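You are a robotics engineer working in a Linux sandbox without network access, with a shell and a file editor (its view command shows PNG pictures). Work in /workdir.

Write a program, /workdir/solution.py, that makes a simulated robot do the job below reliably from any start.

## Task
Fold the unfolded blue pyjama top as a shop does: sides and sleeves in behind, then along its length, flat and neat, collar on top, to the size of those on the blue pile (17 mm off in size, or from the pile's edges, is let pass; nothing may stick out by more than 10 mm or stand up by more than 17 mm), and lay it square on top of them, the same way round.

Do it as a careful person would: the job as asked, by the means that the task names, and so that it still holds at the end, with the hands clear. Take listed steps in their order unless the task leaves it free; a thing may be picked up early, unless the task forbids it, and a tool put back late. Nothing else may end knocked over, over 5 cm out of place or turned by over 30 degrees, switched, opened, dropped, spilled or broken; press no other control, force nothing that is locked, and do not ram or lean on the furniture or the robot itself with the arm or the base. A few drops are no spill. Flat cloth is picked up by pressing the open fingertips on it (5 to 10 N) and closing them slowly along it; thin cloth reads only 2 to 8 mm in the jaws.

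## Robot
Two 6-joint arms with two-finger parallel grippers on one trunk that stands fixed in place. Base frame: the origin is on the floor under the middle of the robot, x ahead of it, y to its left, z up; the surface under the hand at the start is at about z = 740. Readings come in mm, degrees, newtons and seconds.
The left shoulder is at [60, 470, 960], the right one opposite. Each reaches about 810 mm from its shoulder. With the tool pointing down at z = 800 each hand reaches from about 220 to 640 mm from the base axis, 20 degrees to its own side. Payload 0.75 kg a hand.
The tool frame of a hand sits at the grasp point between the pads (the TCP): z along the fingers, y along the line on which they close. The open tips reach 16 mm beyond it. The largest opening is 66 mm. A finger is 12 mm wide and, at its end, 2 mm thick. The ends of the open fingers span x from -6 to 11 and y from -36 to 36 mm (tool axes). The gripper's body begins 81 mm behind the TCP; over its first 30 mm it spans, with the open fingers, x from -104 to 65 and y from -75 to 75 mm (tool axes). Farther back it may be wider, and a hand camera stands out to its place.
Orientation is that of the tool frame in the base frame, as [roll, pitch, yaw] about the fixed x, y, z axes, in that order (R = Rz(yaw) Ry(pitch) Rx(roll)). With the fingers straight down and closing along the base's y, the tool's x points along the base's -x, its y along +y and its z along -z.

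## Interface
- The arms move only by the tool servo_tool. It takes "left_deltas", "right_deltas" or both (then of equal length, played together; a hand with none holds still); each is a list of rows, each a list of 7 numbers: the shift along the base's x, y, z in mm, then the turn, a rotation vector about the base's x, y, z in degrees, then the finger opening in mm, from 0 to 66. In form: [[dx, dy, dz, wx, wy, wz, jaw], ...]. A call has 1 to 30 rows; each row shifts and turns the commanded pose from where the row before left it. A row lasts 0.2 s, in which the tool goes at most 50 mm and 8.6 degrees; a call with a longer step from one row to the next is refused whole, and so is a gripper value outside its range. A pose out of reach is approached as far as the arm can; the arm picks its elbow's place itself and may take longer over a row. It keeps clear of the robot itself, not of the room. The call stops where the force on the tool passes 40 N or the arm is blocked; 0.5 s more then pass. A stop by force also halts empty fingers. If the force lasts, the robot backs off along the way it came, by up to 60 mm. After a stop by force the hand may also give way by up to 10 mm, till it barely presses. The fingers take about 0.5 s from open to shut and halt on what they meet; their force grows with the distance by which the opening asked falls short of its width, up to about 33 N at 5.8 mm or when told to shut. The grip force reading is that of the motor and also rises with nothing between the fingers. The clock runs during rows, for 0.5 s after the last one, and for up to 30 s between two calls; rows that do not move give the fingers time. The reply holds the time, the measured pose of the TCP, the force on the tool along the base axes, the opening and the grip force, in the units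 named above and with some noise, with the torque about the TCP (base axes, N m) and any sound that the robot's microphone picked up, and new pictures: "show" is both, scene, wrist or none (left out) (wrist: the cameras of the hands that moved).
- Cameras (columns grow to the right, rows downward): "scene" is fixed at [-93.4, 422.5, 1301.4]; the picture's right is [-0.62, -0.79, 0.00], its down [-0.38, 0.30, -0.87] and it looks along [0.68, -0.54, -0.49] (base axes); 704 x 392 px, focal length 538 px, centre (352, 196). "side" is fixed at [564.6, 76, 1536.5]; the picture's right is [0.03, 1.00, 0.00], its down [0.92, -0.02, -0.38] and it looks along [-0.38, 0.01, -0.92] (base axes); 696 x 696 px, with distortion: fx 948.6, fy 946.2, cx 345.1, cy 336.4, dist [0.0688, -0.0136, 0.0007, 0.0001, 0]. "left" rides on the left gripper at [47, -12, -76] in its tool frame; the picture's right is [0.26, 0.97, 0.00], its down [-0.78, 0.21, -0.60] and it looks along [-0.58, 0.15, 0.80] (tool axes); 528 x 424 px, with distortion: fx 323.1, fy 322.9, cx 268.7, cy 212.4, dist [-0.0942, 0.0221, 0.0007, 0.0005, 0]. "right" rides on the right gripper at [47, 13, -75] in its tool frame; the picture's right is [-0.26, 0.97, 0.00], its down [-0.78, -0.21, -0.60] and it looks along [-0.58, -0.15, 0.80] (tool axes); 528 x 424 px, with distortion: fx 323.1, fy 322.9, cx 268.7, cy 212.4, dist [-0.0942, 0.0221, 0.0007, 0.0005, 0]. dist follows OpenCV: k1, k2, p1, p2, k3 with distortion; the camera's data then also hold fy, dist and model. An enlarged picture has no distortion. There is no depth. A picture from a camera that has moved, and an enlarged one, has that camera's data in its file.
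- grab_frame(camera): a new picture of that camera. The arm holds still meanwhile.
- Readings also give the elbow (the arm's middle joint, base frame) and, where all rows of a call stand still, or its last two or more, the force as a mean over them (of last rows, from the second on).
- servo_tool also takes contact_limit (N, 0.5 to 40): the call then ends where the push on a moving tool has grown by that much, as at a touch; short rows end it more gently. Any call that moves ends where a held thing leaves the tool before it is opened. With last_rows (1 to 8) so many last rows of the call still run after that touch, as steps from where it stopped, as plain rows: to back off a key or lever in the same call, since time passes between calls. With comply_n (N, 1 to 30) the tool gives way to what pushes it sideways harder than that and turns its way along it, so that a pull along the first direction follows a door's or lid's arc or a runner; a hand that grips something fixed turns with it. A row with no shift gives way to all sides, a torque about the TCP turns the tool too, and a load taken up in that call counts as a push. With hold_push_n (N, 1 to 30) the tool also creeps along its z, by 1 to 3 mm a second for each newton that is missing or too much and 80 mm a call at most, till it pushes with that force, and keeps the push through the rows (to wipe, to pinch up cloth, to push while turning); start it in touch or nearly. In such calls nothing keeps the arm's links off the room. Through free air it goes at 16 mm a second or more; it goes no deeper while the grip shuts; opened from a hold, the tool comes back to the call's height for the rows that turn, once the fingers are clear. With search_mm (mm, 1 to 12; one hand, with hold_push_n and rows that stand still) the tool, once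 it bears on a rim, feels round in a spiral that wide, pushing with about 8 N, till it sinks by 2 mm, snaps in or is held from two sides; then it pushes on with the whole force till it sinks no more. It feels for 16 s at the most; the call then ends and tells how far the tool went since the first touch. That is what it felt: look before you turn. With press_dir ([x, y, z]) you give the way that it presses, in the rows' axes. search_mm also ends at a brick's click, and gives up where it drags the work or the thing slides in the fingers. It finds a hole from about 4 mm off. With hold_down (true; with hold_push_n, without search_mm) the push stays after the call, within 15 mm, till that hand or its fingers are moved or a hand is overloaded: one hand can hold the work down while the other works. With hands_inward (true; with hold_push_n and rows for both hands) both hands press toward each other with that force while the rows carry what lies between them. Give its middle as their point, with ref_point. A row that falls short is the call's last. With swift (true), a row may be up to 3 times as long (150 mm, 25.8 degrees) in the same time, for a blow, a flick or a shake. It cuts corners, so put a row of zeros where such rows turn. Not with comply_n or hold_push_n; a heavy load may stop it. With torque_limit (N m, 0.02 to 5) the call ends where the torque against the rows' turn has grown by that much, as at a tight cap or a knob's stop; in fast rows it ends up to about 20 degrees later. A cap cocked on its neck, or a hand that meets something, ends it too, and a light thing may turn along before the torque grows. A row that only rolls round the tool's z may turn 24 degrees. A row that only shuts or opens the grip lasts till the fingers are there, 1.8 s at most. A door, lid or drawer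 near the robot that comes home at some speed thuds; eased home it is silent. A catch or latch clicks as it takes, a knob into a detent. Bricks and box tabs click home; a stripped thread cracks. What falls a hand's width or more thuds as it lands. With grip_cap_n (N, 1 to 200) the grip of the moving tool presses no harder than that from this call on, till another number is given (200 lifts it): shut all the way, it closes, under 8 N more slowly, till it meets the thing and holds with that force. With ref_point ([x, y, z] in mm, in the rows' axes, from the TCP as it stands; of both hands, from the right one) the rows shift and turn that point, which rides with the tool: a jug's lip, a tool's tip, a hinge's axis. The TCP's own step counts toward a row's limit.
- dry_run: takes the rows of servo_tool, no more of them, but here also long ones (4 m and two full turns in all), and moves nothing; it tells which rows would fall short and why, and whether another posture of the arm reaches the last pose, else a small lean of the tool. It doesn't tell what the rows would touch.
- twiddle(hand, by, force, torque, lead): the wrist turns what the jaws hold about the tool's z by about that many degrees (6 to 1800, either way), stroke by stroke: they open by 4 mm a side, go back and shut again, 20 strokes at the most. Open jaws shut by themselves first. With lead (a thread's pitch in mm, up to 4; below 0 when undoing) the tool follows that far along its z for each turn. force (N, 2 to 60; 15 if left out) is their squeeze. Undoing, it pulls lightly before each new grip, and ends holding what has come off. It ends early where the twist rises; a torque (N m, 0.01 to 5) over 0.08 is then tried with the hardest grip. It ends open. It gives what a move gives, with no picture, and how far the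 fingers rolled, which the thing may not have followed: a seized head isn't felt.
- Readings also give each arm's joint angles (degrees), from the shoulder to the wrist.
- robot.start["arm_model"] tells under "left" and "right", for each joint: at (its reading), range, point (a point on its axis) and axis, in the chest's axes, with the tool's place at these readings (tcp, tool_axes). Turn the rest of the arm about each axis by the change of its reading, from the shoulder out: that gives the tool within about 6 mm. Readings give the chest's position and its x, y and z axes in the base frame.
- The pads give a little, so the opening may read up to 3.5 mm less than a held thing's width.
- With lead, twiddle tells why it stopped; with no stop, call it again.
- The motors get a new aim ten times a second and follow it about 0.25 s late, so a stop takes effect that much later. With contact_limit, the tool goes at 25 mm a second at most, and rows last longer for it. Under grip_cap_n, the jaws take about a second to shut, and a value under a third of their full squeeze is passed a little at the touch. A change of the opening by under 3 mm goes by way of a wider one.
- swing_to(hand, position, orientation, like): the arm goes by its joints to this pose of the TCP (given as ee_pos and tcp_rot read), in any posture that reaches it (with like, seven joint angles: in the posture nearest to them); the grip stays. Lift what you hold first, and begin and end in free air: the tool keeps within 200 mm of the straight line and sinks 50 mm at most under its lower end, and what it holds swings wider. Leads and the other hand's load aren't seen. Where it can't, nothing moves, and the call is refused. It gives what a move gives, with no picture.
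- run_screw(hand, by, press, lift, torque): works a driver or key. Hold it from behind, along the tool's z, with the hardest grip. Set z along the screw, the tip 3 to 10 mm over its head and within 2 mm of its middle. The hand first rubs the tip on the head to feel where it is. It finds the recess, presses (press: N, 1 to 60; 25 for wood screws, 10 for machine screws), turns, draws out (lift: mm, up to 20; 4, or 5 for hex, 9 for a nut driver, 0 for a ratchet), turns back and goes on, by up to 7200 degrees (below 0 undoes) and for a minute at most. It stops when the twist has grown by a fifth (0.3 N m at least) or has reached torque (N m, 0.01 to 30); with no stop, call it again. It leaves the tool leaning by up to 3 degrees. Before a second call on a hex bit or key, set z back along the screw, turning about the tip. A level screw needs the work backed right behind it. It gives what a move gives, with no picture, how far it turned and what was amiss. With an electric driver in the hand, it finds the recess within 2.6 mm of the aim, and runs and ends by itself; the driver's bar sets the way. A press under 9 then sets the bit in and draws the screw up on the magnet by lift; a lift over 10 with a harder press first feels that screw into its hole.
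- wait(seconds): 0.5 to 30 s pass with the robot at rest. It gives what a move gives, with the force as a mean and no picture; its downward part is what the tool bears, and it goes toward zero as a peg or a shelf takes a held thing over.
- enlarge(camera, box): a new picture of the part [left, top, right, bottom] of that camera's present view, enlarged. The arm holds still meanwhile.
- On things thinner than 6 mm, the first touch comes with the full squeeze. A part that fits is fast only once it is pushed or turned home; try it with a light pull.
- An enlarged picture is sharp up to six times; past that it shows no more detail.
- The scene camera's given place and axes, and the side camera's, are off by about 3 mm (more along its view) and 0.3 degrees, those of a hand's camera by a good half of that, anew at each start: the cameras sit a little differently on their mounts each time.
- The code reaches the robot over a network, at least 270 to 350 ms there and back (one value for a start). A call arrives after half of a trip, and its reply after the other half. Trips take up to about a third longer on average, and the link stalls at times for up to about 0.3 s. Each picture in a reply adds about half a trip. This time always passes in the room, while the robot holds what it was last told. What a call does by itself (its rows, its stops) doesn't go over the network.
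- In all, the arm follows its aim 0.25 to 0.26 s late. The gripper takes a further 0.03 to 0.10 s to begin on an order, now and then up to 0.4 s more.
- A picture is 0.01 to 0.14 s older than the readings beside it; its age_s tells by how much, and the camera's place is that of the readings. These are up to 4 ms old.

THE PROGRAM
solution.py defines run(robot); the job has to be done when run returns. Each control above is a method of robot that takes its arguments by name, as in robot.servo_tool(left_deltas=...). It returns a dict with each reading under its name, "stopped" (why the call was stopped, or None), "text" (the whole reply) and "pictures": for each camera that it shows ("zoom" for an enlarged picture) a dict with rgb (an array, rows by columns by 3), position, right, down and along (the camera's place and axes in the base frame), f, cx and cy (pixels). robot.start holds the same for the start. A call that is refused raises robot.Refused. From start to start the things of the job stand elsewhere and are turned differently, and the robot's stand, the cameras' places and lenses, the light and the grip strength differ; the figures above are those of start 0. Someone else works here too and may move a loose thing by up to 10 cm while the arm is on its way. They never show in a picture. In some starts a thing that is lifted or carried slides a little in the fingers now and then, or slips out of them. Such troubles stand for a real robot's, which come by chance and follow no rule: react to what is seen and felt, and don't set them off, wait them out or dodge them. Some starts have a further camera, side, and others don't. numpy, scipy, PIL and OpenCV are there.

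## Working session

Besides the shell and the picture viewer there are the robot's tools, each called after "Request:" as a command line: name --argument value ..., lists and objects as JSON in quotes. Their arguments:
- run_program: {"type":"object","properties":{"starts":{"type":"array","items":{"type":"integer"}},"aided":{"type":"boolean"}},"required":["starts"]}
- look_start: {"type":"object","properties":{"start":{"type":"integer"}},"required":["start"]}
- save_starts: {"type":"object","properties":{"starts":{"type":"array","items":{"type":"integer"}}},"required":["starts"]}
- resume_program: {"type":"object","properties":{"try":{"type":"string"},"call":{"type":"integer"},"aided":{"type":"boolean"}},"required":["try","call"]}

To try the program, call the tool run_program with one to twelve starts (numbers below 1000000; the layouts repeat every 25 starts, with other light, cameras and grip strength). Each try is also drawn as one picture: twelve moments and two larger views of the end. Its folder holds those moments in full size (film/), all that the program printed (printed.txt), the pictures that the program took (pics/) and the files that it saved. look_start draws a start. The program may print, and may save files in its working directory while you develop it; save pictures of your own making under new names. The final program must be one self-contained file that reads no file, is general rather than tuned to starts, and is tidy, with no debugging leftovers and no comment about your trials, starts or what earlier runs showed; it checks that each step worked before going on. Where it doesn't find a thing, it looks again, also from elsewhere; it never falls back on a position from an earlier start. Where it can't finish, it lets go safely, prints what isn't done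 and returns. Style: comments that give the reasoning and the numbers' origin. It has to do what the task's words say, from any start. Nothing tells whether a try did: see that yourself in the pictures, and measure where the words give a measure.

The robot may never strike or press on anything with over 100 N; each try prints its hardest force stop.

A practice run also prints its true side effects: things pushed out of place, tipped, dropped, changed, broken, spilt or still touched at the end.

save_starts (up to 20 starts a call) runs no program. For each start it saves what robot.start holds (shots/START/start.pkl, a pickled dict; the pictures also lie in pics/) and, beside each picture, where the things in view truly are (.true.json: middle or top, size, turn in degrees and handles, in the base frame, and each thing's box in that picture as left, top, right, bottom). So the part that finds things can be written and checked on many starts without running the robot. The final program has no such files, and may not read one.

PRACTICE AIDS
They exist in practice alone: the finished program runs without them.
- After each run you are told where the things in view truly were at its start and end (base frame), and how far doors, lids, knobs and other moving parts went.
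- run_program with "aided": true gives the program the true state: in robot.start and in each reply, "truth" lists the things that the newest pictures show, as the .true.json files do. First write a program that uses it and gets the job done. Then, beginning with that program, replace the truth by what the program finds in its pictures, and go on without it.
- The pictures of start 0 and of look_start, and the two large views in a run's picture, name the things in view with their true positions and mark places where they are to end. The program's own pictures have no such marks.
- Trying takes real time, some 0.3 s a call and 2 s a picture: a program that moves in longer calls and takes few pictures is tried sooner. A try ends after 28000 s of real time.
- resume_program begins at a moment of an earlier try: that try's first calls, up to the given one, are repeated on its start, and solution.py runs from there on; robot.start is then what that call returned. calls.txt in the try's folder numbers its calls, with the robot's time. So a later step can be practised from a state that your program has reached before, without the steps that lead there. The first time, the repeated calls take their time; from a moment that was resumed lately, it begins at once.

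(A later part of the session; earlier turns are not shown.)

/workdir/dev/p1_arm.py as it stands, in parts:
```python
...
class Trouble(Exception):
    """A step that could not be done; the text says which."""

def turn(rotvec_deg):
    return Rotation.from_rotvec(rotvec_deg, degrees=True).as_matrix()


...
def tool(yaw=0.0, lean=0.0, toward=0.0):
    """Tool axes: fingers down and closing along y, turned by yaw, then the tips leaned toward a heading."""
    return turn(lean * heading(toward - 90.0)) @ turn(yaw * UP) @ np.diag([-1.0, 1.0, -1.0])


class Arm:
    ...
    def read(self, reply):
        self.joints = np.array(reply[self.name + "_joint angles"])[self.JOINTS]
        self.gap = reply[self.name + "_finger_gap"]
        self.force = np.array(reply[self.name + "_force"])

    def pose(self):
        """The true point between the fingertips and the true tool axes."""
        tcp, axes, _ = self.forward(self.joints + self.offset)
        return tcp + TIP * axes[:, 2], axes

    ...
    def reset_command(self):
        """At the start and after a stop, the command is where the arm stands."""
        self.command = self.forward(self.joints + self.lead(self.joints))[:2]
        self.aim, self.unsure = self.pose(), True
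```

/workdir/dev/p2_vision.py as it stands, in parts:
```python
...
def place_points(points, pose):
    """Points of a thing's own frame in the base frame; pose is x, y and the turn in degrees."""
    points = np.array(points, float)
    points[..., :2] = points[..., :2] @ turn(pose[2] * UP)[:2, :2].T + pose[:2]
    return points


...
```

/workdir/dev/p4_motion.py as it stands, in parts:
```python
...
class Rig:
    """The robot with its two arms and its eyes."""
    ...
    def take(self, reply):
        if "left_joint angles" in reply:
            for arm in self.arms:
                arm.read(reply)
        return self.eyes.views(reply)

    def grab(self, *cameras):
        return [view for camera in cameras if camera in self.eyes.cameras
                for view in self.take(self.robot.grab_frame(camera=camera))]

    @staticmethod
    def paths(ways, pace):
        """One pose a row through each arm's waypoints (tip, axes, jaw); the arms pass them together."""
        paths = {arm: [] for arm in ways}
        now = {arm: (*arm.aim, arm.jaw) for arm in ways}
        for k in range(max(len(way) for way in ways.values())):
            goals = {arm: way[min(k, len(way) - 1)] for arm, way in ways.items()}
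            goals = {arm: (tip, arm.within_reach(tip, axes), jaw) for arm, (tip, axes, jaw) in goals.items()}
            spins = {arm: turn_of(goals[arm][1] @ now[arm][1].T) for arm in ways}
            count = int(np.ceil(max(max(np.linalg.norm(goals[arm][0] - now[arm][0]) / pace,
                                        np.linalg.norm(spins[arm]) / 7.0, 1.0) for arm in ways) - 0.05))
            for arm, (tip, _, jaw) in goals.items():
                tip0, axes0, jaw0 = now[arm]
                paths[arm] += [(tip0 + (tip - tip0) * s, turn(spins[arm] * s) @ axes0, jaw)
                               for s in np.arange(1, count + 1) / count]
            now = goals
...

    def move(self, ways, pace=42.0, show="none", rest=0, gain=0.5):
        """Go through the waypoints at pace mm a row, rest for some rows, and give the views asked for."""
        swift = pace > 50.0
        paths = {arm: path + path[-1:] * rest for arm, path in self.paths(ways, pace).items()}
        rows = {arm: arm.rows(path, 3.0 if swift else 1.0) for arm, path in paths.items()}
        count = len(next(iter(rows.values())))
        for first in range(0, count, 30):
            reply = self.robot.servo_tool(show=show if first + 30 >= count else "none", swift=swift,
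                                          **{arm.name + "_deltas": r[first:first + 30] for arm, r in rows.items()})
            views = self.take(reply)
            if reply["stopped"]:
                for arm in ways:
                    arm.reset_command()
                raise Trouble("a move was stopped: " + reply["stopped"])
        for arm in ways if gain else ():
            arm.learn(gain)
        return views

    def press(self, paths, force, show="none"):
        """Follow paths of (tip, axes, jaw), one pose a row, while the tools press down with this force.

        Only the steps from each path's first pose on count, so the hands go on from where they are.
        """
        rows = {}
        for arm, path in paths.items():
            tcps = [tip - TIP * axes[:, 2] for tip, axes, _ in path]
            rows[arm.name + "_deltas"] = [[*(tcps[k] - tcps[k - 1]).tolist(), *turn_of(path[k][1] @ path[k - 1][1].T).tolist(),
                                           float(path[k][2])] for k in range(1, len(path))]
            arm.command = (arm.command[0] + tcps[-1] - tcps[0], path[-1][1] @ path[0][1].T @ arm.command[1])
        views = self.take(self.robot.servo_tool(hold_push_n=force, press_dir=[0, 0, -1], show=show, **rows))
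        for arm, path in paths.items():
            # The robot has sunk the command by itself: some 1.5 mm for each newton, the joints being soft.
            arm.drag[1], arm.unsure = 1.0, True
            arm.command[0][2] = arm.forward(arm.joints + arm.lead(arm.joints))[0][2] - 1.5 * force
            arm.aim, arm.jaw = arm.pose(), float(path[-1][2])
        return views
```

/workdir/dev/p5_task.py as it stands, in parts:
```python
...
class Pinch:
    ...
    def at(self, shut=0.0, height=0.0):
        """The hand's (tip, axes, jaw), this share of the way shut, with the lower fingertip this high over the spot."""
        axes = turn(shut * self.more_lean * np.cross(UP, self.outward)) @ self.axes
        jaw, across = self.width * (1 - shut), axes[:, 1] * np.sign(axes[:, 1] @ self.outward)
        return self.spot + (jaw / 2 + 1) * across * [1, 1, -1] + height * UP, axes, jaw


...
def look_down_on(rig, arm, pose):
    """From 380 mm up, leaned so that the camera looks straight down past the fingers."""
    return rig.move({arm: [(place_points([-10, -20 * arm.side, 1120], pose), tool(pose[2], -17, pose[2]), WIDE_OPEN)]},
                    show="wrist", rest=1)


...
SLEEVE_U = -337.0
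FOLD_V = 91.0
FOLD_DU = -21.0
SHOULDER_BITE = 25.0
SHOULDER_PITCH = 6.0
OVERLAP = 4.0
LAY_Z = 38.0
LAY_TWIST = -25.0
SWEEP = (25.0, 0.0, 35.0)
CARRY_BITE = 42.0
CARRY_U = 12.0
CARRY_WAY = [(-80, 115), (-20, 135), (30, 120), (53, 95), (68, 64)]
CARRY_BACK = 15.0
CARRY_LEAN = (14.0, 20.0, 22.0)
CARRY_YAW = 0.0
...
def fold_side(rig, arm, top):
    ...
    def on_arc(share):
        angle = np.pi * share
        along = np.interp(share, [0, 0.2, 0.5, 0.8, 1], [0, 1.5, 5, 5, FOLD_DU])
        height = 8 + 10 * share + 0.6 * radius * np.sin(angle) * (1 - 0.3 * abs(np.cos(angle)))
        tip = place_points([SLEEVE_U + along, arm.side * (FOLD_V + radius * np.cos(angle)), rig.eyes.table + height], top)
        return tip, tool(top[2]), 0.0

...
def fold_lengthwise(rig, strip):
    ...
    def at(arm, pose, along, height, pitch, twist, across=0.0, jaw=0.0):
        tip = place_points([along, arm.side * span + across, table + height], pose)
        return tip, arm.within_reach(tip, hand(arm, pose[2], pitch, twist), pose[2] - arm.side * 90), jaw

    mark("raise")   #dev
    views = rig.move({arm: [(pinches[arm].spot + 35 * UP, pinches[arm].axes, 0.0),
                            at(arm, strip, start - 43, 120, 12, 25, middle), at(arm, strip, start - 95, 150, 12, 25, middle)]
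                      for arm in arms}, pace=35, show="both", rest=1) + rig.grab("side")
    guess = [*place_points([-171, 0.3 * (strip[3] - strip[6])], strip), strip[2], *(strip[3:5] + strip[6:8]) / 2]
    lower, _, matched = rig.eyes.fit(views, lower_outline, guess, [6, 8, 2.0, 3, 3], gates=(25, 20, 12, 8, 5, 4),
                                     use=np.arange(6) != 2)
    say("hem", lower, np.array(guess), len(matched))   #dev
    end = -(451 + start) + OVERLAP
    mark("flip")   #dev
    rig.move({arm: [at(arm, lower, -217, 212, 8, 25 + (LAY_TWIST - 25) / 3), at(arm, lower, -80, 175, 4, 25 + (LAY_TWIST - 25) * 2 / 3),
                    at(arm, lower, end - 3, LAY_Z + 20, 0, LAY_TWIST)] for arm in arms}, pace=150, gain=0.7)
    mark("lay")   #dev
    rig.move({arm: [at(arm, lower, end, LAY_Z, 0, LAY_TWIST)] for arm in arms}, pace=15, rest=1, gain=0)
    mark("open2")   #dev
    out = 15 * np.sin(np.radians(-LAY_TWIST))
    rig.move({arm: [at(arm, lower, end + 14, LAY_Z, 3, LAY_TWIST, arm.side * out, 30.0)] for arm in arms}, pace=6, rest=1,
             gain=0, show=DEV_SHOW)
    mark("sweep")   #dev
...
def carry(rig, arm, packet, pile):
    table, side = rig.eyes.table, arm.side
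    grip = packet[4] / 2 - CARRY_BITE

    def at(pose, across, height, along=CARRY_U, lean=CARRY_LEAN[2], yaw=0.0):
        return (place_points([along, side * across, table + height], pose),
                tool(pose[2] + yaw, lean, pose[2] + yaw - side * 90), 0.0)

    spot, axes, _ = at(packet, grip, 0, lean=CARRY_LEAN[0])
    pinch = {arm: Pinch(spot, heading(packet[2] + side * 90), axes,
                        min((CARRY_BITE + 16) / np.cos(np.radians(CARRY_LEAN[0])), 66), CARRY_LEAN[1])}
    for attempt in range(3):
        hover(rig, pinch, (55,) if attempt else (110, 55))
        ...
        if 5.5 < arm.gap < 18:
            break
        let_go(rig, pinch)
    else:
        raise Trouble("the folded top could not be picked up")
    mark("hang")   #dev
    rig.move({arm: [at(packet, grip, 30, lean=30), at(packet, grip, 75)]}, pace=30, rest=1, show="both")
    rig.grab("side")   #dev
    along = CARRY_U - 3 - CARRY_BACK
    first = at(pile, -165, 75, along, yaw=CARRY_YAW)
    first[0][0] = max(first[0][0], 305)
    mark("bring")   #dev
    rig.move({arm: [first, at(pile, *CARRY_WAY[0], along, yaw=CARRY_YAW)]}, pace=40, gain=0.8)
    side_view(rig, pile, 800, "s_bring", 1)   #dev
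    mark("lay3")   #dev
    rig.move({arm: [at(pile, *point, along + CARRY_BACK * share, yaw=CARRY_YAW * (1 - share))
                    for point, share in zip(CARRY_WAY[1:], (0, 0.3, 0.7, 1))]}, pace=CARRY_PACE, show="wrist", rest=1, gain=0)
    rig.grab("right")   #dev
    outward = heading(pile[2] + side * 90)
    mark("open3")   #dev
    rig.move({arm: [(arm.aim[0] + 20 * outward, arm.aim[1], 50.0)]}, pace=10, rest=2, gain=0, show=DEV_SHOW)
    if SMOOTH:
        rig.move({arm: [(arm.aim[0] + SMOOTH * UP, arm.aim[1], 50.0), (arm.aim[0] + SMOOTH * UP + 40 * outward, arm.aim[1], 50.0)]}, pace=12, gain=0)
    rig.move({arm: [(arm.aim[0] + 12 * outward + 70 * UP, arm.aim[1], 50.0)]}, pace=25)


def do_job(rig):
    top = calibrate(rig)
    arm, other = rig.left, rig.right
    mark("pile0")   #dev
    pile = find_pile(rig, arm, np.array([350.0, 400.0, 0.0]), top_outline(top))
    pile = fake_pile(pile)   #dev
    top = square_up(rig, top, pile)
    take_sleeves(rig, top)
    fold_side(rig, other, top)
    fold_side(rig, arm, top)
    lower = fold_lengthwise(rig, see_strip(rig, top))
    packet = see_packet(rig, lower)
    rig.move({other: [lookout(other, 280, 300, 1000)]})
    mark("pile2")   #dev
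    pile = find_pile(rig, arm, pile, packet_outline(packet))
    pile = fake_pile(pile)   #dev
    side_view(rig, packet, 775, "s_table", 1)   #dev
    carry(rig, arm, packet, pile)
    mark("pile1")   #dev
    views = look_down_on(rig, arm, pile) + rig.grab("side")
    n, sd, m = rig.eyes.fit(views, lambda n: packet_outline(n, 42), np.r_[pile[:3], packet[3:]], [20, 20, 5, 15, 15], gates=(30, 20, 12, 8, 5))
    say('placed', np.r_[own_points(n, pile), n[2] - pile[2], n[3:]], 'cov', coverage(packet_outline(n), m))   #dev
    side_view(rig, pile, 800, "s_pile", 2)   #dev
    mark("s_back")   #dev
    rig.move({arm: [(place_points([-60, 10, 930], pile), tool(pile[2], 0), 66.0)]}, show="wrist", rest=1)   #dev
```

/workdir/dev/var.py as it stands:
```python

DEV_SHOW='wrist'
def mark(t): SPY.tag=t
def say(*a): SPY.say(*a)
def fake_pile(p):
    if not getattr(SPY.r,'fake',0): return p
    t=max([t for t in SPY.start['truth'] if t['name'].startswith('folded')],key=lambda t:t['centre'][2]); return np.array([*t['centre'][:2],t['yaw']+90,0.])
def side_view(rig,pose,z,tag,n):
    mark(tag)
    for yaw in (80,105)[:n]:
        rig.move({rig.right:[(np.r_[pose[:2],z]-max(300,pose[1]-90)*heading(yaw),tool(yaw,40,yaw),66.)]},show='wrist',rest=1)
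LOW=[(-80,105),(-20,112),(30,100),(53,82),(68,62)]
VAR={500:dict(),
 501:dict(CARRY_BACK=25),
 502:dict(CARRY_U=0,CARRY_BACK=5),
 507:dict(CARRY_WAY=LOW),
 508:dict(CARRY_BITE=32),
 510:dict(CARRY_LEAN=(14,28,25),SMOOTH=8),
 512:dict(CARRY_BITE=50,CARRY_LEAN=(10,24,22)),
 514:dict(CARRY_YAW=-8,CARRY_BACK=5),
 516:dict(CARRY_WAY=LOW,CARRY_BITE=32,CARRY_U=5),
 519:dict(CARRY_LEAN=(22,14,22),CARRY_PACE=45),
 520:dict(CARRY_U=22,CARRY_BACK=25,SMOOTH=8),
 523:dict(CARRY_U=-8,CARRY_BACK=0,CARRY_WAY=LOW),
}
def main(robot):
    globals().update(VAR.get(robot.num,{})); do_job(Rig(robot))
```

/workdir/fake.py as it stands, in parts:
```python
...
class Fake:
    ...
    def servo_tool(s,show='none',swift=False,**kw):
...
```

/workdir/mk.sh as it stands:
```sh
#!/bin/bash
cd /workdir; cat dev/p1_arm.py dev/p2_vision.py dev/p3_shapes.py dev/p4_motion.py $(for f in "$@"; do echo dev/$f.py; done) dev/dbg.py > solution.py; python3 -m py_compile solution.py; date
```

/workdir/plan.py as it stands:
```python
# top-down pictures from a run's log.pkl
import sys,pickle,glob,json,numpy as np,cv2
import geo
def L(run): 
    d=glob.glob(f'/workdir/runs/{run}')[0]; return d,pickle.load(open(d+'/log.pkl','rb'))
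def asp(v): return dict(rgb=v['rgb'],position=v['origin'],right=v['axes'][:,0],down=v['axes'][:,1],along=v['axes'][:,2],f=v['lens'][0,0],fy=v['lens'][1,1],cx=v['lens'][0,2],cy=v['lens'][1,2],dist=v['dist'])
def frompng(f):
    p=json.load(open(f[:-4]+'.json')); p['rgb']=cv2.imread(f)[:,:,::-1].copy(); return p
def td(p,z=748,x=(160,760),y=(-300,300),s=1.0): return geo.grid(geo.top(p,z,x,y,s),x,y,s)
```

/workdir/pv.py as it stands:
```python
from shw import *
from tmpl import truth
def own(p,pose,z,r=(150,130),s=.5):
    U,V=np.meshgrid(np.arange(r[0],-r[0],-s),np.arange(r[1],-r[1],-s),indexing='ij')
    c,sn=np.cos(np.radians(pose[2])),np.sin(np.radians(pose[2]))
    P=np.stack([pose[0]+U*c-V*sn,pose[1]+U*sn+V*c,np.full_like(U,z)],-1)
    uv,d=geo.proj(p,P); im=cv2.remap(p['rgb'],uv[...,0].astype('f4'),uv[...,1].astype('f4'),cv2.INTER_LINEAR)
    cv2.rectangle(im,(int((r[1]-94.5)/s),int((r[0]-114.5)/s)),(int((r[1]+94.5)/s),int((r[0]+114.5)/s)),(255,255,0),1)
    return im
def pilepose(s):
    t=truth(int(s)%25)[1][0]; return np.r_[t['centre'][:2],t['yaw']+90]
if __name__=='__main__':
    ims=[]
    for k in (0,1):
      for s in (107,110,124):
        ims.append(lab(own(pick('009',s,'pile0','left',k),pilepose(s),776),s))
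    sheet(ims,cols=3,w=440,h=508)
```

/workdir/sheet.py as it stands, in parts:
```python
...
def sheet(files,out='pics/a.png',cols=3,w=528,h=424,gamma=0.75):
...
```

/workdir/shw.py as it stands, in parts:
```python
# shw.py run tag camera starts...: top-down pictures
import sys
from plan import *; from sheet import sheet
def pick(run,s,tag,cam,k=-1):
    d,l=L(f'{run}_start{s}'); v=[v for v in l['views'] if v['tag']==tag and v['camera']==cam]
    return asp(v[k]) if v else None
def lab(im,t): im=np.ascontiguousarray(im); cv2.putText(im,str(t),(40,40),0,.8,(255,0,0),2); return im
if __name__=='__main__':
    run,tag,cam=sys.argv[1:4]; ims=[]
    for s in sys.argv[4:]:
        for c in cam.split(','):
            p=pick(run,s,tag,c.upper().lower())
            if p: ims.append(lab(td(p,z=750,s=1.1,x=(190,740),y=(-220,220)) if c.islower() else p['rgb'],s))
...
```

View /workdir/pics/a.png

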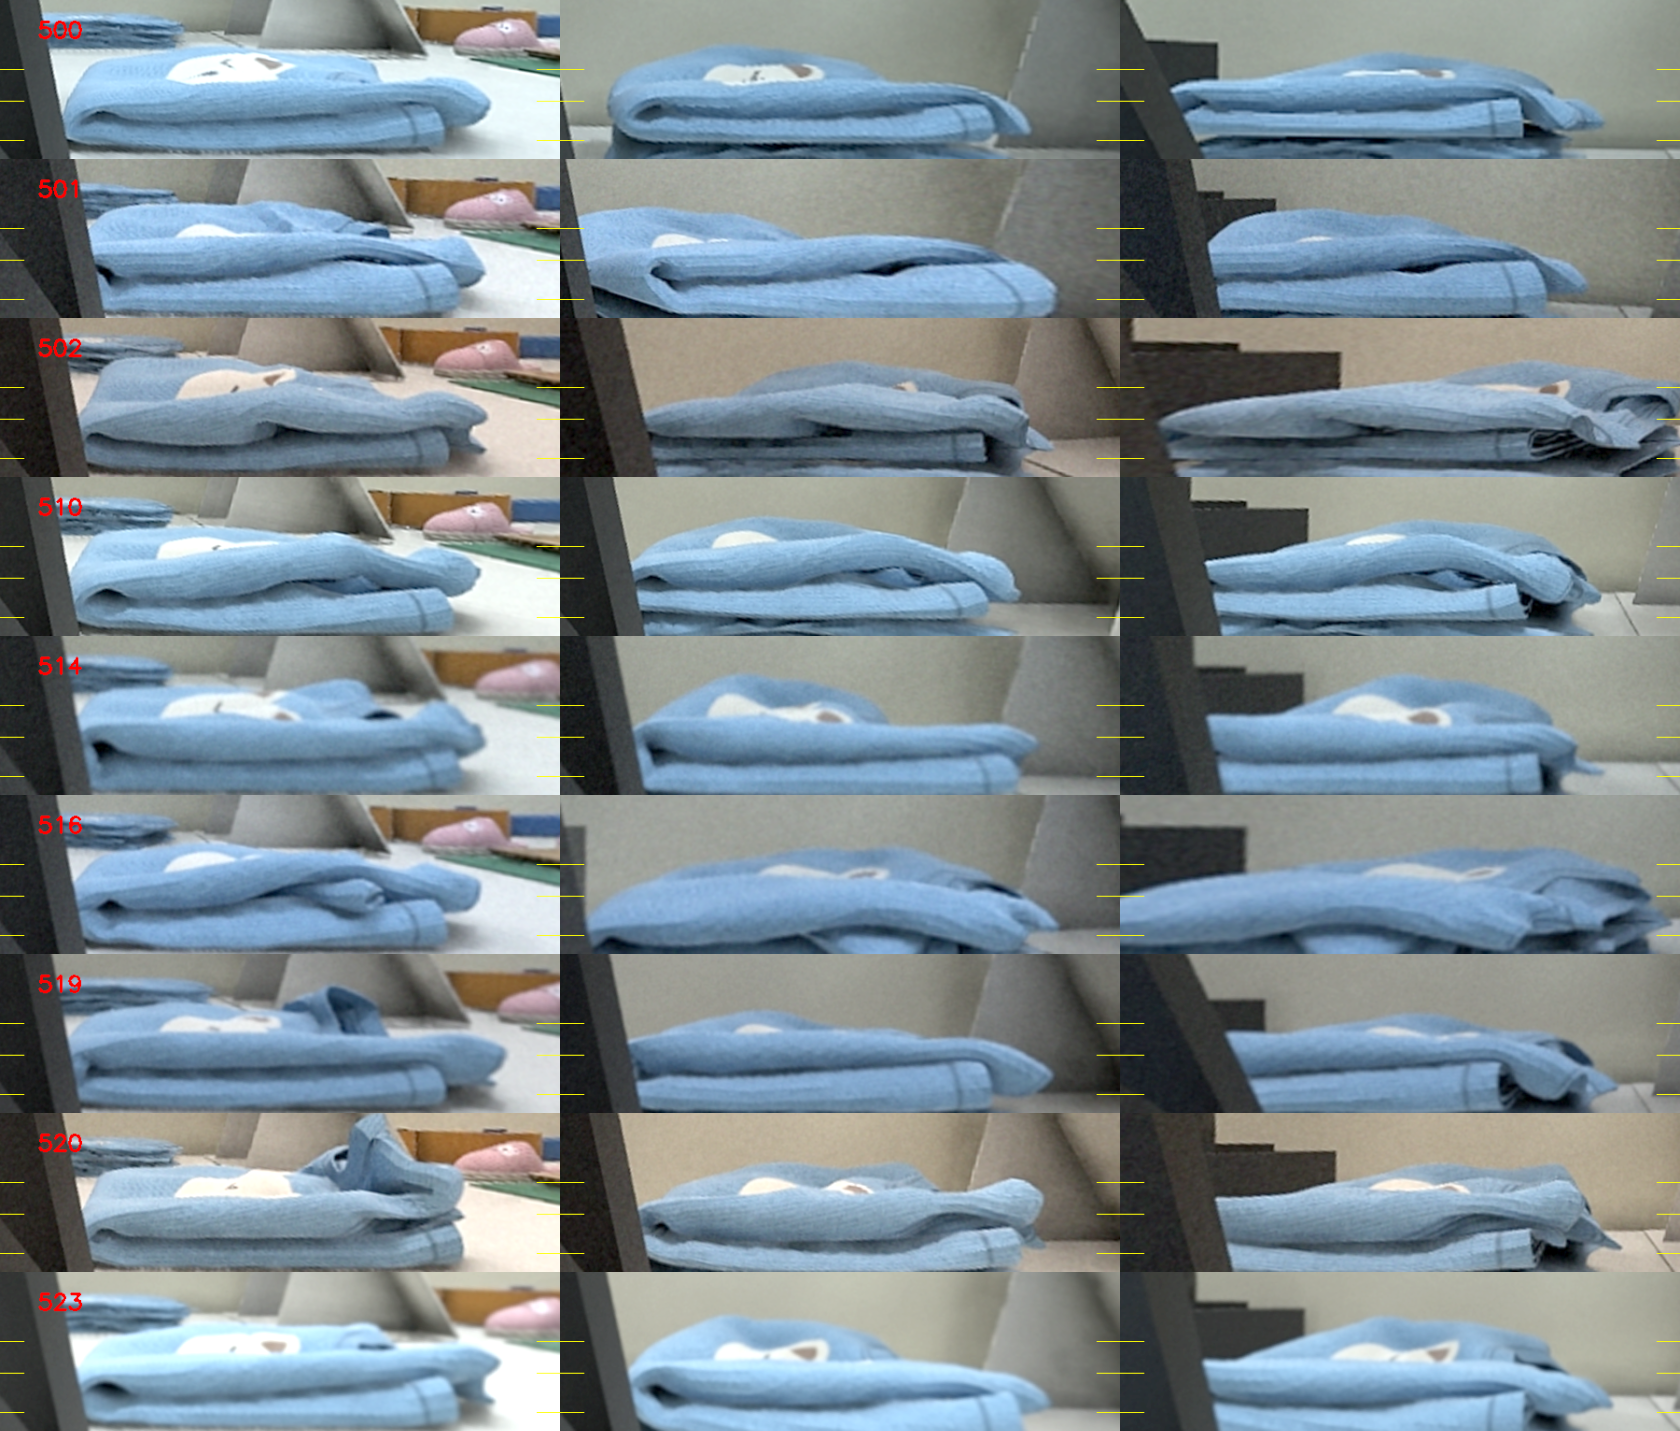

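```bash
cd /workdir; python3 - <<'E'
from shw import *
ims=[]
for s in (500,514,516,519):
    for tag,k in (('close',-1),('lay3',-1),('open3',-1),('s_back',-1)):
        p=pick('019',s,tag,'left',k); ims.append(lab(np.clip(p['rgb']*1.4,0,255).astype('u1'),f'{s} {tag}'))
sheet(ims,cols=4,w=440,h=353)
E
```

```text
(no output)
```

View /workdir/pics/a.png

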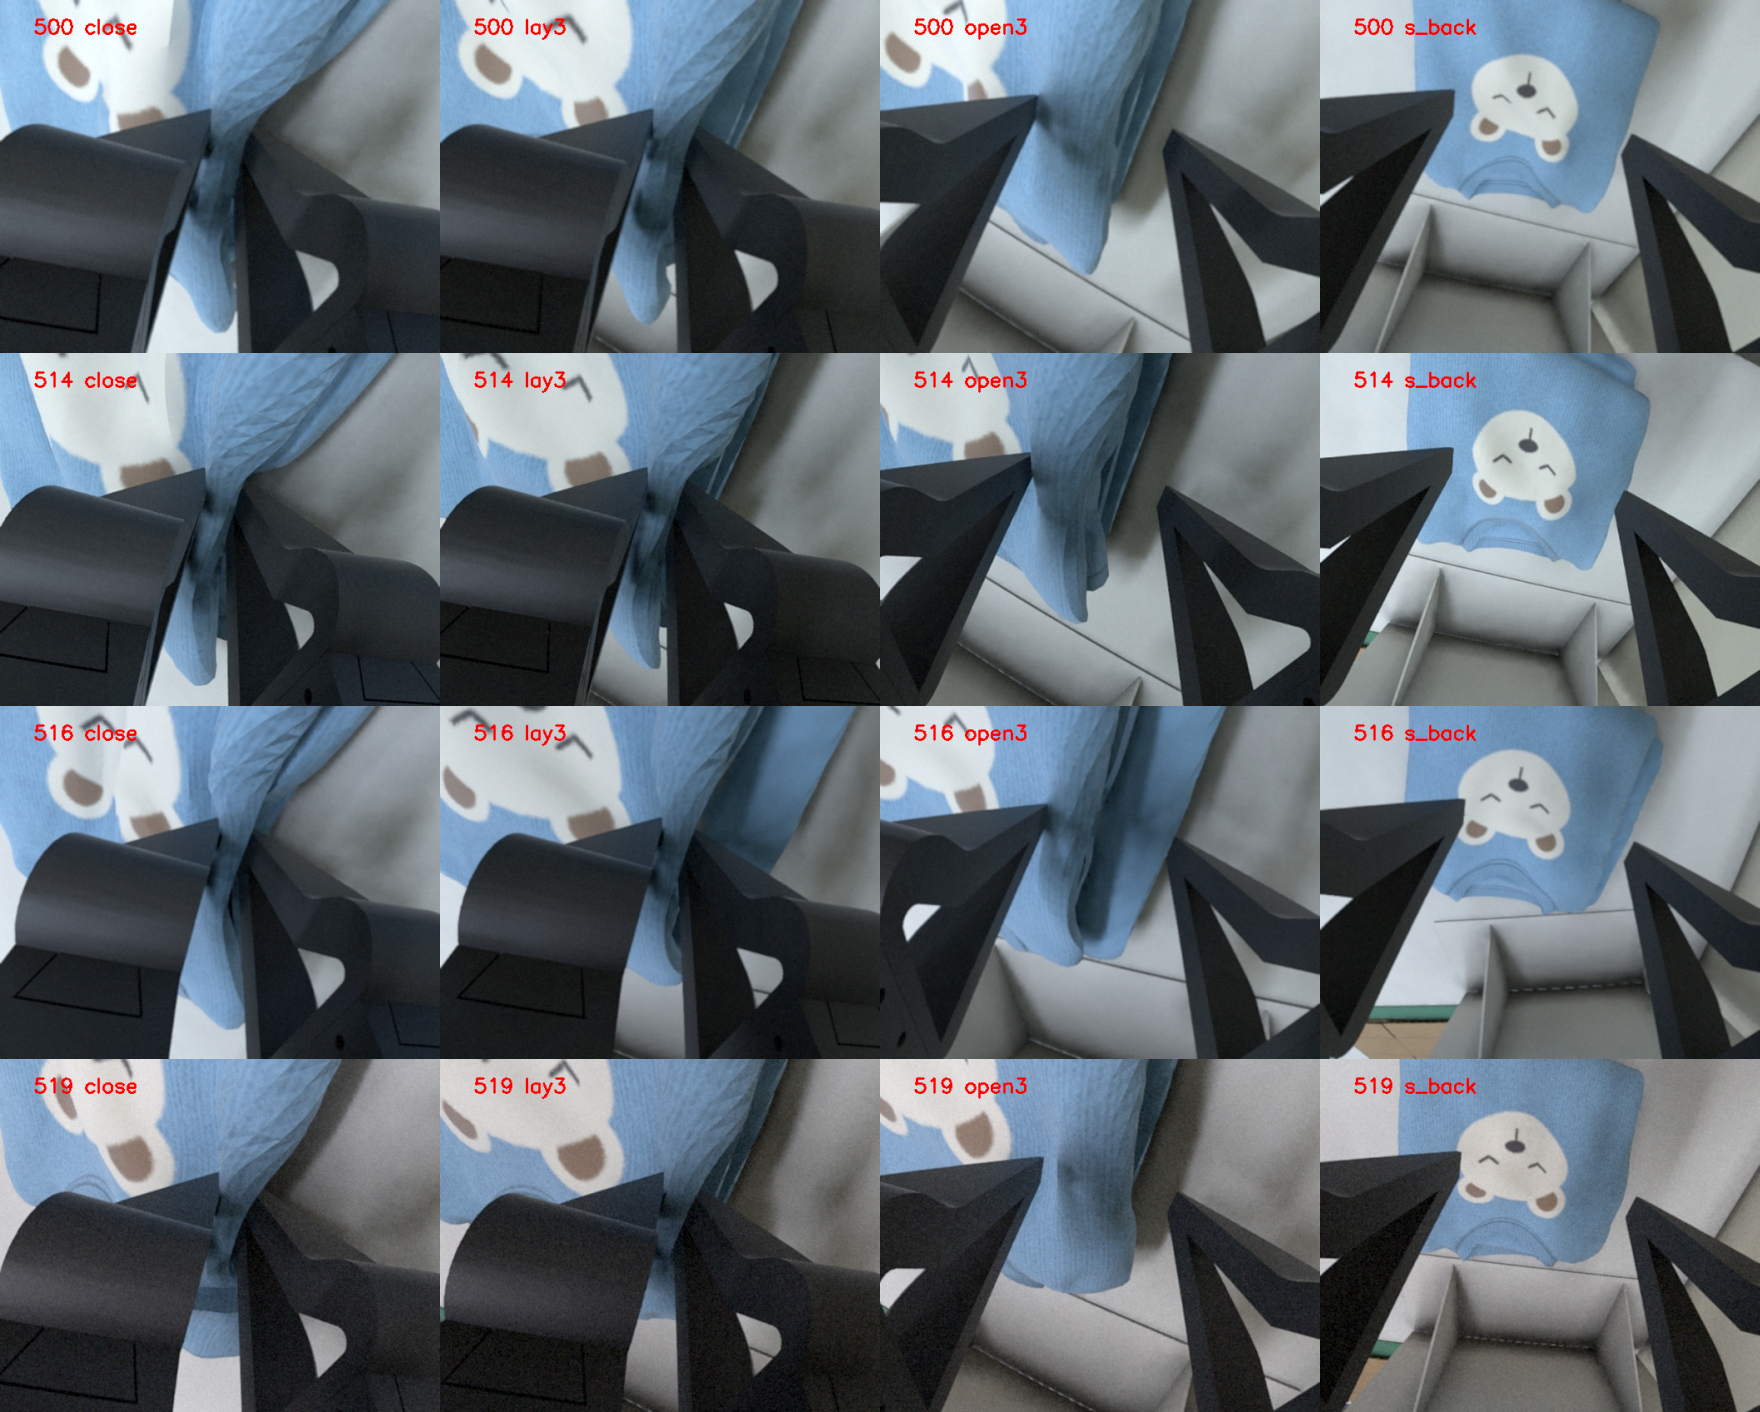

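```bash
cd /workdir; python3 - <<'E'
from shw import *
ims=[]
for s in (500,507,508,520):
    for tag,c in (('open2','left'),('sweep','left'),('sweep','right')):
        p=pick('019',s,tag,c); ims.append(lab(np.clip(p['rgb']*1.3,0,255).astype('u1'),f'{s} {tag} {c}'))
sheet(ims,cols=3,w=440,h=353)
E
for s in 500 507 508 520 519 510; do echo $s; grep -A1 -E "lengthwise (flip|lay|open2|sweep|up2)" runs/019_start$s/log.txt | grep -v '^--' | sed -E 's/F=\[[^]]*\]//g; s/truth \[\[.*\]\]//; s/#.*lengthwise//' | paste - - | cut -c1-210; done
```

```text
500
 flip | l [495.3  60.8 800.3] e=[0.7 0.5 3.1]  gap=3.2 | r [492.9 -86.2 798.8] e=[1.5 0.7 1.7]  gap=3.8	    neck [484.0, -22.0, 812.0] top 826.0 open 0.25
 lay | l [496.8  59.8 778.9] e=[-0.7 -0.5  1.7]  gap=3.2 | r [494.3 -86.8 778.6] e=[-0.1  0.2  1.5]  gap=3.8	    neck [492.0, -22.0, 795.0] top 805.0 open 0.25
 open2 | l [510.6  65.4 778.5] e=[-1.  -0.9  1.3]  gap=30.2 | r [508.3 -91.5 777. ] e=[ 0.   2.1 -0.2]  gap=29.7	    neck [483.0, -22.0, 777.0] top 797.0 open 0.25
 sweep | l [534.4  66.6 766.8] e=[-2.3  0.8 -7.4]  gap=30.2 | r [530.4 -94.3 766.9] e=[-2.8 -0.2 -7.3]  gap=29.7	    neck [512.0, -21.0, 782.0] top 789.0 open 0.26
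 up2 | l [419.6 129.2 934.1] e=[-0.4 -0.8 -5.9]  gap=65.9 | r [ 420.2 -125.9  934.8] e=[ 0.2  4.1 -5.2]  gap=65.6	    neck [570.0, -22.0, 742.0] top 775.0 open 0.29
507
 flip | l [486.9  49.6 803.3] e=[3.4 0.6 4.6]  gap=3.4 | r [ 486.6 -100.5  799.1] e=[0.8 1.6 0.4]  gap=3.8	    neck [469.0, -34.0, 807.0] top 824.0 open 0.25
 lay | l [488.3  48.9 780.3] e=[ 1.9 -0.2  1.6]  gap=3.4 | r [ 490.  -100.7  779.9] e=[1.3 1.3 1.2]  gap=3.8	    neck [477.0, -32.0, 798.0] top 805.0 open 0.25
 open2 | l [498.7  57.5 774.8] e=[-1.7  1.8 -3.9]  gap=29.5 | r [ 503.8 -106.7  776.9] e=[ 1.   1.5 -1.8]  gap=29.9	    neck [469.0, -31.0, 775.0] top 801.0 open 0.25
 sweep | l [522.   57.1 768.6] e=[-3.3  1.  -7.1]  gap=29.5 | r [ 524.8 -107.7  768.2] e=[-3.1  0.  -7.5]  gap=29.9	    neck [488.0, -33.0, 778.0] top 807.0 open 0.26
 up2 | l [418.4 131.1 933. ] e=[-1.6  1.1 -7. ]  gap=65.5 | r [ 420.7 -126.9  932.7] e=[ 0.7  3.1 -7.3]  gap=65.7	    neck [501.0, -35.0, 772.0] top 805.0 open 0.27
508
 flip | l [489.   28.4 802.2] e=[1.3 0.6 3.6]  gap=2.9 | r [ 492.1 -124.3  798.2] e=[ 2.2 -2.6 -0.3]  gap=3.4	    neck [481.0, -56.0, 805.0] top 815.0 open 0.26
 lay | l [492.   26.9 781.7] e=[ 1.4 -0.9  3.1]  gap=3.0 | r [ 494.6 -123.   779.6] e=[ 1.8 -1.3  1. ]  gap=3.4	    neck [481.0, -56.0, 786.0] top 798.0 open 0.25
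 open2 | l [504.1  36.8 774. ] e=[-0.4  2.4 -4.5]  gap=30.0 | r [ 508.4 -127.   778.9] e=[1.4 0.9 0.3]  gap=30.4	    neck [486.0, -56.0, 781.0] top 797.0 open 0.25
 sweep | l [526.7  37.2 766.6] e=[-2.9  2.5 -9. ]  gap=30.0 | r [ 529.4 -126.8  772.4] e=[-2.5  0.7 -3.1]  gap=30.4	    neck [507.0, -57.0, 778.0] top 791.0 open 0.26
 up2 | l [421.8 127.7 934.2] e=[ 1.8 -2.3 -5.8]  gap=66.0 | r [ 419.9 -129.6  939.9] e=[-0.1  0.4 -0.1]  gap=66.0	    neck [503.0, -55.0, 776.0] top 799.0 open 0.26
520
 flip | l [489.1  59.  798.2] e=[ 2.  -1.7  1.2]  gap=3.4 | r [488.1 -89.4 799.7] e=[0.6 0.8 2.6]  gap=1.7	    neck [481.0, -17.0, 814.0] top 825.0 open 0.26
 lay | l [491.9  59.6 780.9] e=[ 1.7 -1.1  3.9]  gap=3.4 | r [491.4 -90.1 777.5] e=[0.9 0.1 0.4]  gap=1.7	    neck [493.0, -21.0, 795.0] top 807.0 open 0.26
 open2 | l [504.8  67.6 774.9] e=[ 0.7  0.5 -2.2]  gap=29.7 | r [507.1 -97.  776.6] e=[ 2.6 -0.5 -0.4]  gap=29.7	    neck [479.0, -20.0, 799.0] top 805.0 open 0.26
 sweep | l [526.7  67.4 769.6] e=[-2.4  0.3 -4.5]  gap=29.7 | r [527.4 -97.7 769.7] e=[-2.1 -1.2 -4.3]  gap=29.7	    neck [517.0, -24.0, 790.0] top 803.0 open 0.26
 up2 | l [419.7 130.  935.8] e=[-0.3 -0.  -4.2]  gap=65.5 | r [ 420.1 -129.4  935.1] e=[ 0.1  0.6 -4.9]  gap=65.8	    neck [523.0, -24.0, 783.0] top 817.0 open 0.27
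519
 flip | l [484.   31.3 803.8] e=[1.7 3.1 6.3]  gap=3.2 | r [ 487.6 -123.4  796.4] e=[ 0.3  0.3 -1.1]  gap=3.2	    neck [471.0, -44.0, 794.0] top 819.0 open 0.25
 lay | l [487.1  28.9 778.3] e=[1.8 0.6 0.9]  gap=3.2 | r [ 490.6 -123.2  777.1] e=[ 0.3  0.3 -0.3]  gap=3.2	    neck [478.0, -44.0, 787.0] top 801.0 open 0.25
 open2 | l [498.7  35.2 773.7] e=[-0.4  0.2 -3.7]  gap=30.2 | r [ 503.9 -127.2  776.5] e=[-0.6  2.3 -0.9]  gap=30.2	    neck [471.0, -42.0, 775.0] top 808.0 open 0.25
 sweep | l [522.1  36.9 766.7] e=[-2.   1.1 -7.7]  gap=30.2 | r [ 526.6 -128.7  766.7] e=[-2.8 -0.1 -7.7]  gap=30.2	    neck [563.0, -34.0, 745.0] top 792.0 open 0.29
 up2 | l [420.6 127.9 935. ] e=[ 0.6 -2.1 -5. ]  gap=65.9 | r [ 422.1 -124.   936.3] e=[ 2.1  6.  -3.7]  gap=65.9	    neck [563.0, -34.0, 743.0] top 794.0 open 0.29
510
 flip | l [493.7  22.1 799.8] e=[2.4 0.4 2.6]  gap=3.5 | r [ 491.  -123.1  797.3] e=[2.  2.4 0.1]  gap=3.5	    neck [476.0, -58.0, 804.0] top 821.0 open 0.24
 lay | l [496.   20.8 779.2] e=[ 1.7 -0.7  2. ]  gap=3.5 | r [ 494.  -124.5  778.2] e=[2.  0.9 1. ]  gap=3.5	    neck [487.0, -59.0, 797.0] top 804.0 open 0.24
 open2 | l [506.   27.2 771.2] e=[-2.4 -0.5 -6. ]  gap=30.5 | r [ 502.  -132.7  772.9] e=[-3.9 -0.6 -4.4]  gap=30.5	    neck [473.0, -55.0, 782.0] top 798.0 open 0.24
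 sweep | l [530.2  26.4 766.1] e=[-3.2 -0.8 -8.1]  gap=30.5 | r [ 526.6 -132.9  771.5] e=[-4.3 -0.4 -2.7]  gap=30.5	    neck [502.0, -55.0, 785.0] top 798.0 open 0.25
 up2 | l [421.7 127.7 936.2] e=[ 1.7 -2.3 -3.8]  gap=65.9 | r [ 419.1 -127.9  937.5] e=[-0.9  2.1 -2.5]  gap=65.9	    neck [563.0, -49.0, 745.0] top 784.0 open 0.28
```

View /workdir/pics/a.png

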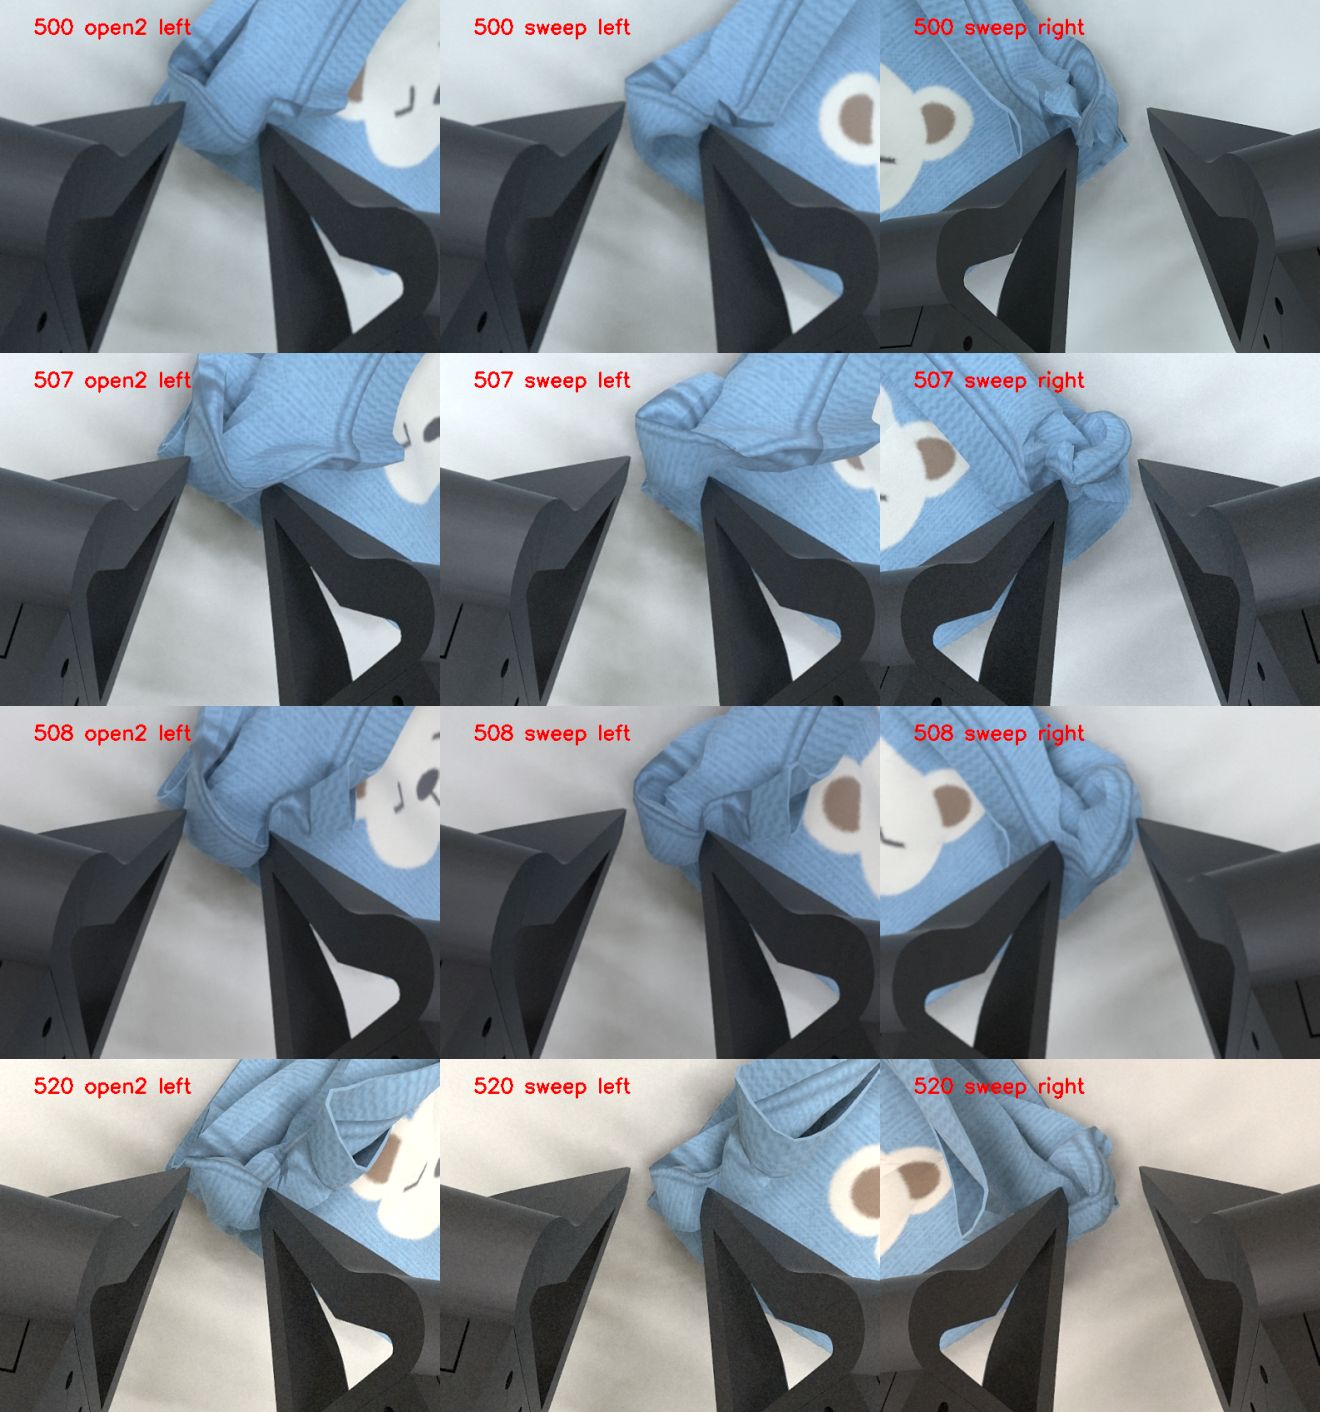

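```bash
cd /workdir; python3 - <<'E'
p='dev/p4_motion.py'; s=open(p).read()
s=s.replace('''        views = self.take(self.robot.servo_tool(hold_push_n=force, press_dir=[0, 0, -1], show=show, **rows))
        for arm, path in paths.items():
''','''        reply = self.robot.servo_tool(hold_push_n=force, press_dir=[0, 0, -1], show=show, **rows)
        views = self.take(reply)
        self.check(reply, paths)
        for arm, path in paths.items():
''')
s=s.replace('''            if reply["stopped"]:
                for arm in ways:
                    arm.reset_command()
                raise Trouble("a move was stopped: " + reply["stopped"])
''','''            self.check(reply, ways)
''')
s=s.replace('''    def move(self''','''    @staticmethod
    def check(reply, arms):
        if reply["stopped"]:
            for arm in arms:
                arm.reset_command()
            raise Stopped("a move was stopped: " + reply["stopped"])

    def move(self''')
open(p,'w').write(s)
p='dev/p1_arm.py'; s=open(p).read()
s=s.replace('''def turn(rotvec_deg)''','''class Stopped(Trouble):
    """The robot ended a move early: it met something, or what it held has left the fingers."""


def turn(rotvec_deg)''')
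s=s.replace("self.aim, self.unsure = self.pose(), True\n","self.aim, self.unsure = self.pose(), True\n")
open(p,'w').write(s)
p='dev/p5_task.py'; s=open(p).read()
s=s.replace('FOLD_V = 91.0','FOLD_V = 90.0').replace('FOLD_DU = -21.0','FOLD_DU = {1: -25.0, -1: -20.0}').replace('5, 5, FOLD_DU]','5, 5, FOLD_DU[arm.side]]')
s=s.replace('SWEEP = (25.0, 0.0, 35.0)','SWEEP = (42.0, 4.0, 35.0)\nLAY_SHIFT = -6.0\nEND_LEAN = 22.0\nEND_Z = 64.0\nEND_V = 66.0\nTREAT = ""').replace('OVERLAP = 4.0','OVERLAP = 5.0')
s=s.replace('CARRY_BITE = 42.0','CARRY_BITE = 36.0').replace('CARRY_U = 12.0','CARRY_U = 6.0').replace('CARRY_LEAN = (14.0, 20.0, 22.0)','CARRY_LEAN = (17.0, 15.0, 22.0)').replace('CARRY_BACK = 15.0','CARRY_BACK = 11.0')
s=s.replace("CARRY_WAY = [(-80, 115), (-20, 135), (30, 120), (53, 95), (68, 64)]","CARRY_WAY = [(-80, 125), (-20, 145), (30, 125), (53, 97)]")
s=s.replace('''    end = -(451 + start) + OVERLAP
''','''    end = -(451 + start) + OVERLAP
    lower[:2] = place_points([0, LAY_SHIFT], lower)
''')
s=s.replace('''    grip = packet[4] / 2 - CARRY_BITE
''','''    grip = packet[4] / 2 - CARRY_BITE
    packet = np.r_[place_points([115 - packet[3] / 2, 0], packet), packet[2]]
''')
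s=s.replace('''    rig.move({arm: [first, at(pile, *CARRY_WAY[0], along, yaw=CARRY_YAW)]}, pace=40, gain=0.8)''','''    rig.move({arm: [first, at(pile, *CARRY_WAY[0], along, yaw=CARRY_YAW)]}, pace=40, gain=0.8, show="wrist")''')
s=s.replace('''    rig.move({arm: [at(pile, *point, along + CARRY_BACK * share, yaw=CARRY_YAW * (1 - share))
                    for point, share in zip(CARRY_WAY[1:], (0, 0.3, 0.7, 1))]}''','''    rig.move({arm: [at(pile, *point, along + CARRY_BACK * share, CARRY_LEAN[2] + (END_LEAN - CARRY_LEAN[2]) * share)
                    for point, share in zip(CARRY_WAY[1:] + [(END_V, END_Z)], (0, 0.3, 0.7, 1))]}''')
s=s.replace('along = CARRY_U - 3 - CARRY_BACK','along = CARRY_U + 1 - CARRY_BACK')
s=s.replace('''    side_view(rig, pile, 800, "s_pile", 2)   #dev
    mark("s_back")   #dev
    rig.move({arm: [(place_points([-60, 10, 930], pile), tool(pile[2], 0), 66.0)]}, show="wrist", rest=1)   #dev
''','''    side_view(rig, pile, 800, "s_pile", 2)   #dev
    treat(rig, arm, pile)   #dev
''')
s=s.replace('''    side_view(rig, packet, 775, "s_table", 1)   #dev
''','')
s=s.replace('''    side_view(rig, pile, 800, "s_bring", 1)   #dev
''','').replace('''    rig.grab("right")   #dev
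''','')
open(p,'w').write(s)
p='dev/var.py'; s=open(p).read()
a=s.index('LOW=')
s=s[:a]+'''def treat(rig,arm,pile):
    Z=rig.eyes.table+42
    T=dict(p=[(-10,68,70),(-10,68,9),(-10,68,9),(-10,68,60)],
           s=[(0,68,60),(0,68,22),(-75,68,22),(-80,68,60)],
           c=[(-25,68,60),(-25,68,22),(55,68,22),(60,68,60)],
           o=[(-10,30,60),(-10,30,24),(-10,95,24),(-10,100,60)],
           i=[(-10,80,60),(-10,80,26),(-10,10,26),(-10,5,60)])
    for k in TREAT:
        mark('t_'+k); R=tool(pile[2]+(90 if k in 'poi' else 0)); jaw=30. if k in 'poi' else 15.
        w=[(place_points([u,v,Z+z],pile),R,jaw) for u,v,z in T[k]]
        rig.move({arm:w[:1]},rest=1); rig.move({arm:w[1:]},pace=15,gain=0,rest=1)
        rig.grab('right')
    mark('pile3'); look_down_on(rig,arm,pile)
VAR={525:dict(TREAT='pso'),
 526:dict(TREAT='osc',END_LEAN=38),
 527:dict(TREAT='sci',END_Z=54),
 528:dict(TREAT='ipc',CARRY_BITE=30),
 530:dict(TREAT='cso',CARRY_BITE=30,LAY_SHIFT=-10),
 531:dict(TREAT='pio',END_Z=78),
 533:dict(TREAT='oip',END_LEAN=38,END_Z=56),
 534:dict(TREAT='spc',CARRY_LEAN=(24,12,22)),
 536:dict(TREAT='ics',CARRY_U=-12,CARRY_BACK=4),
 538:dict(TREAT='cop',CARRY_U=28,CARRY_BACK=25),
 540:dict(TREAT='poc',CARRY_BITE=26,LAY_SHIFT=-3),
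 542:dict(TREAT='soi',CARRY_LEAN=(24,12,22),CARRY_BITE=42),
}
def main(robot):
    globals().update(VAR.get(robot.num,{})); do_job(Rig(robot))
'''
open(p,'w').write(s)
E
./mk.sh p5_task var; for s in 525 526 527 528 530 531 533 534 536 538 540 542; do python3 fake.py $s | head -3; echo -n "$s $(grep -c Traceback /tmp/fake_start$s/log.txt) "; python3 -c "
from pv import pilepose; print(pilepose($s).round())"; done
```

```text
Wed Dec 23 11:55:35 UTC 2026
525 0 [361. 475.   6.]
526 0 [328. 397.  23.]
527 0 [332. 406. -25.]
528 0 [356. 378.   8.]
530 0 [323. 401.  20.]
531 0 [356. 394.  -6.]
533 0 [386. 369.  -7.]
534 0 [333. 405.  19.]
536 0 [358. 376.  -6.]
538 0 [342. 403.  -5.]
540 0 [330. 440.   7.]
542 0 [336. 408.  -4.]
```

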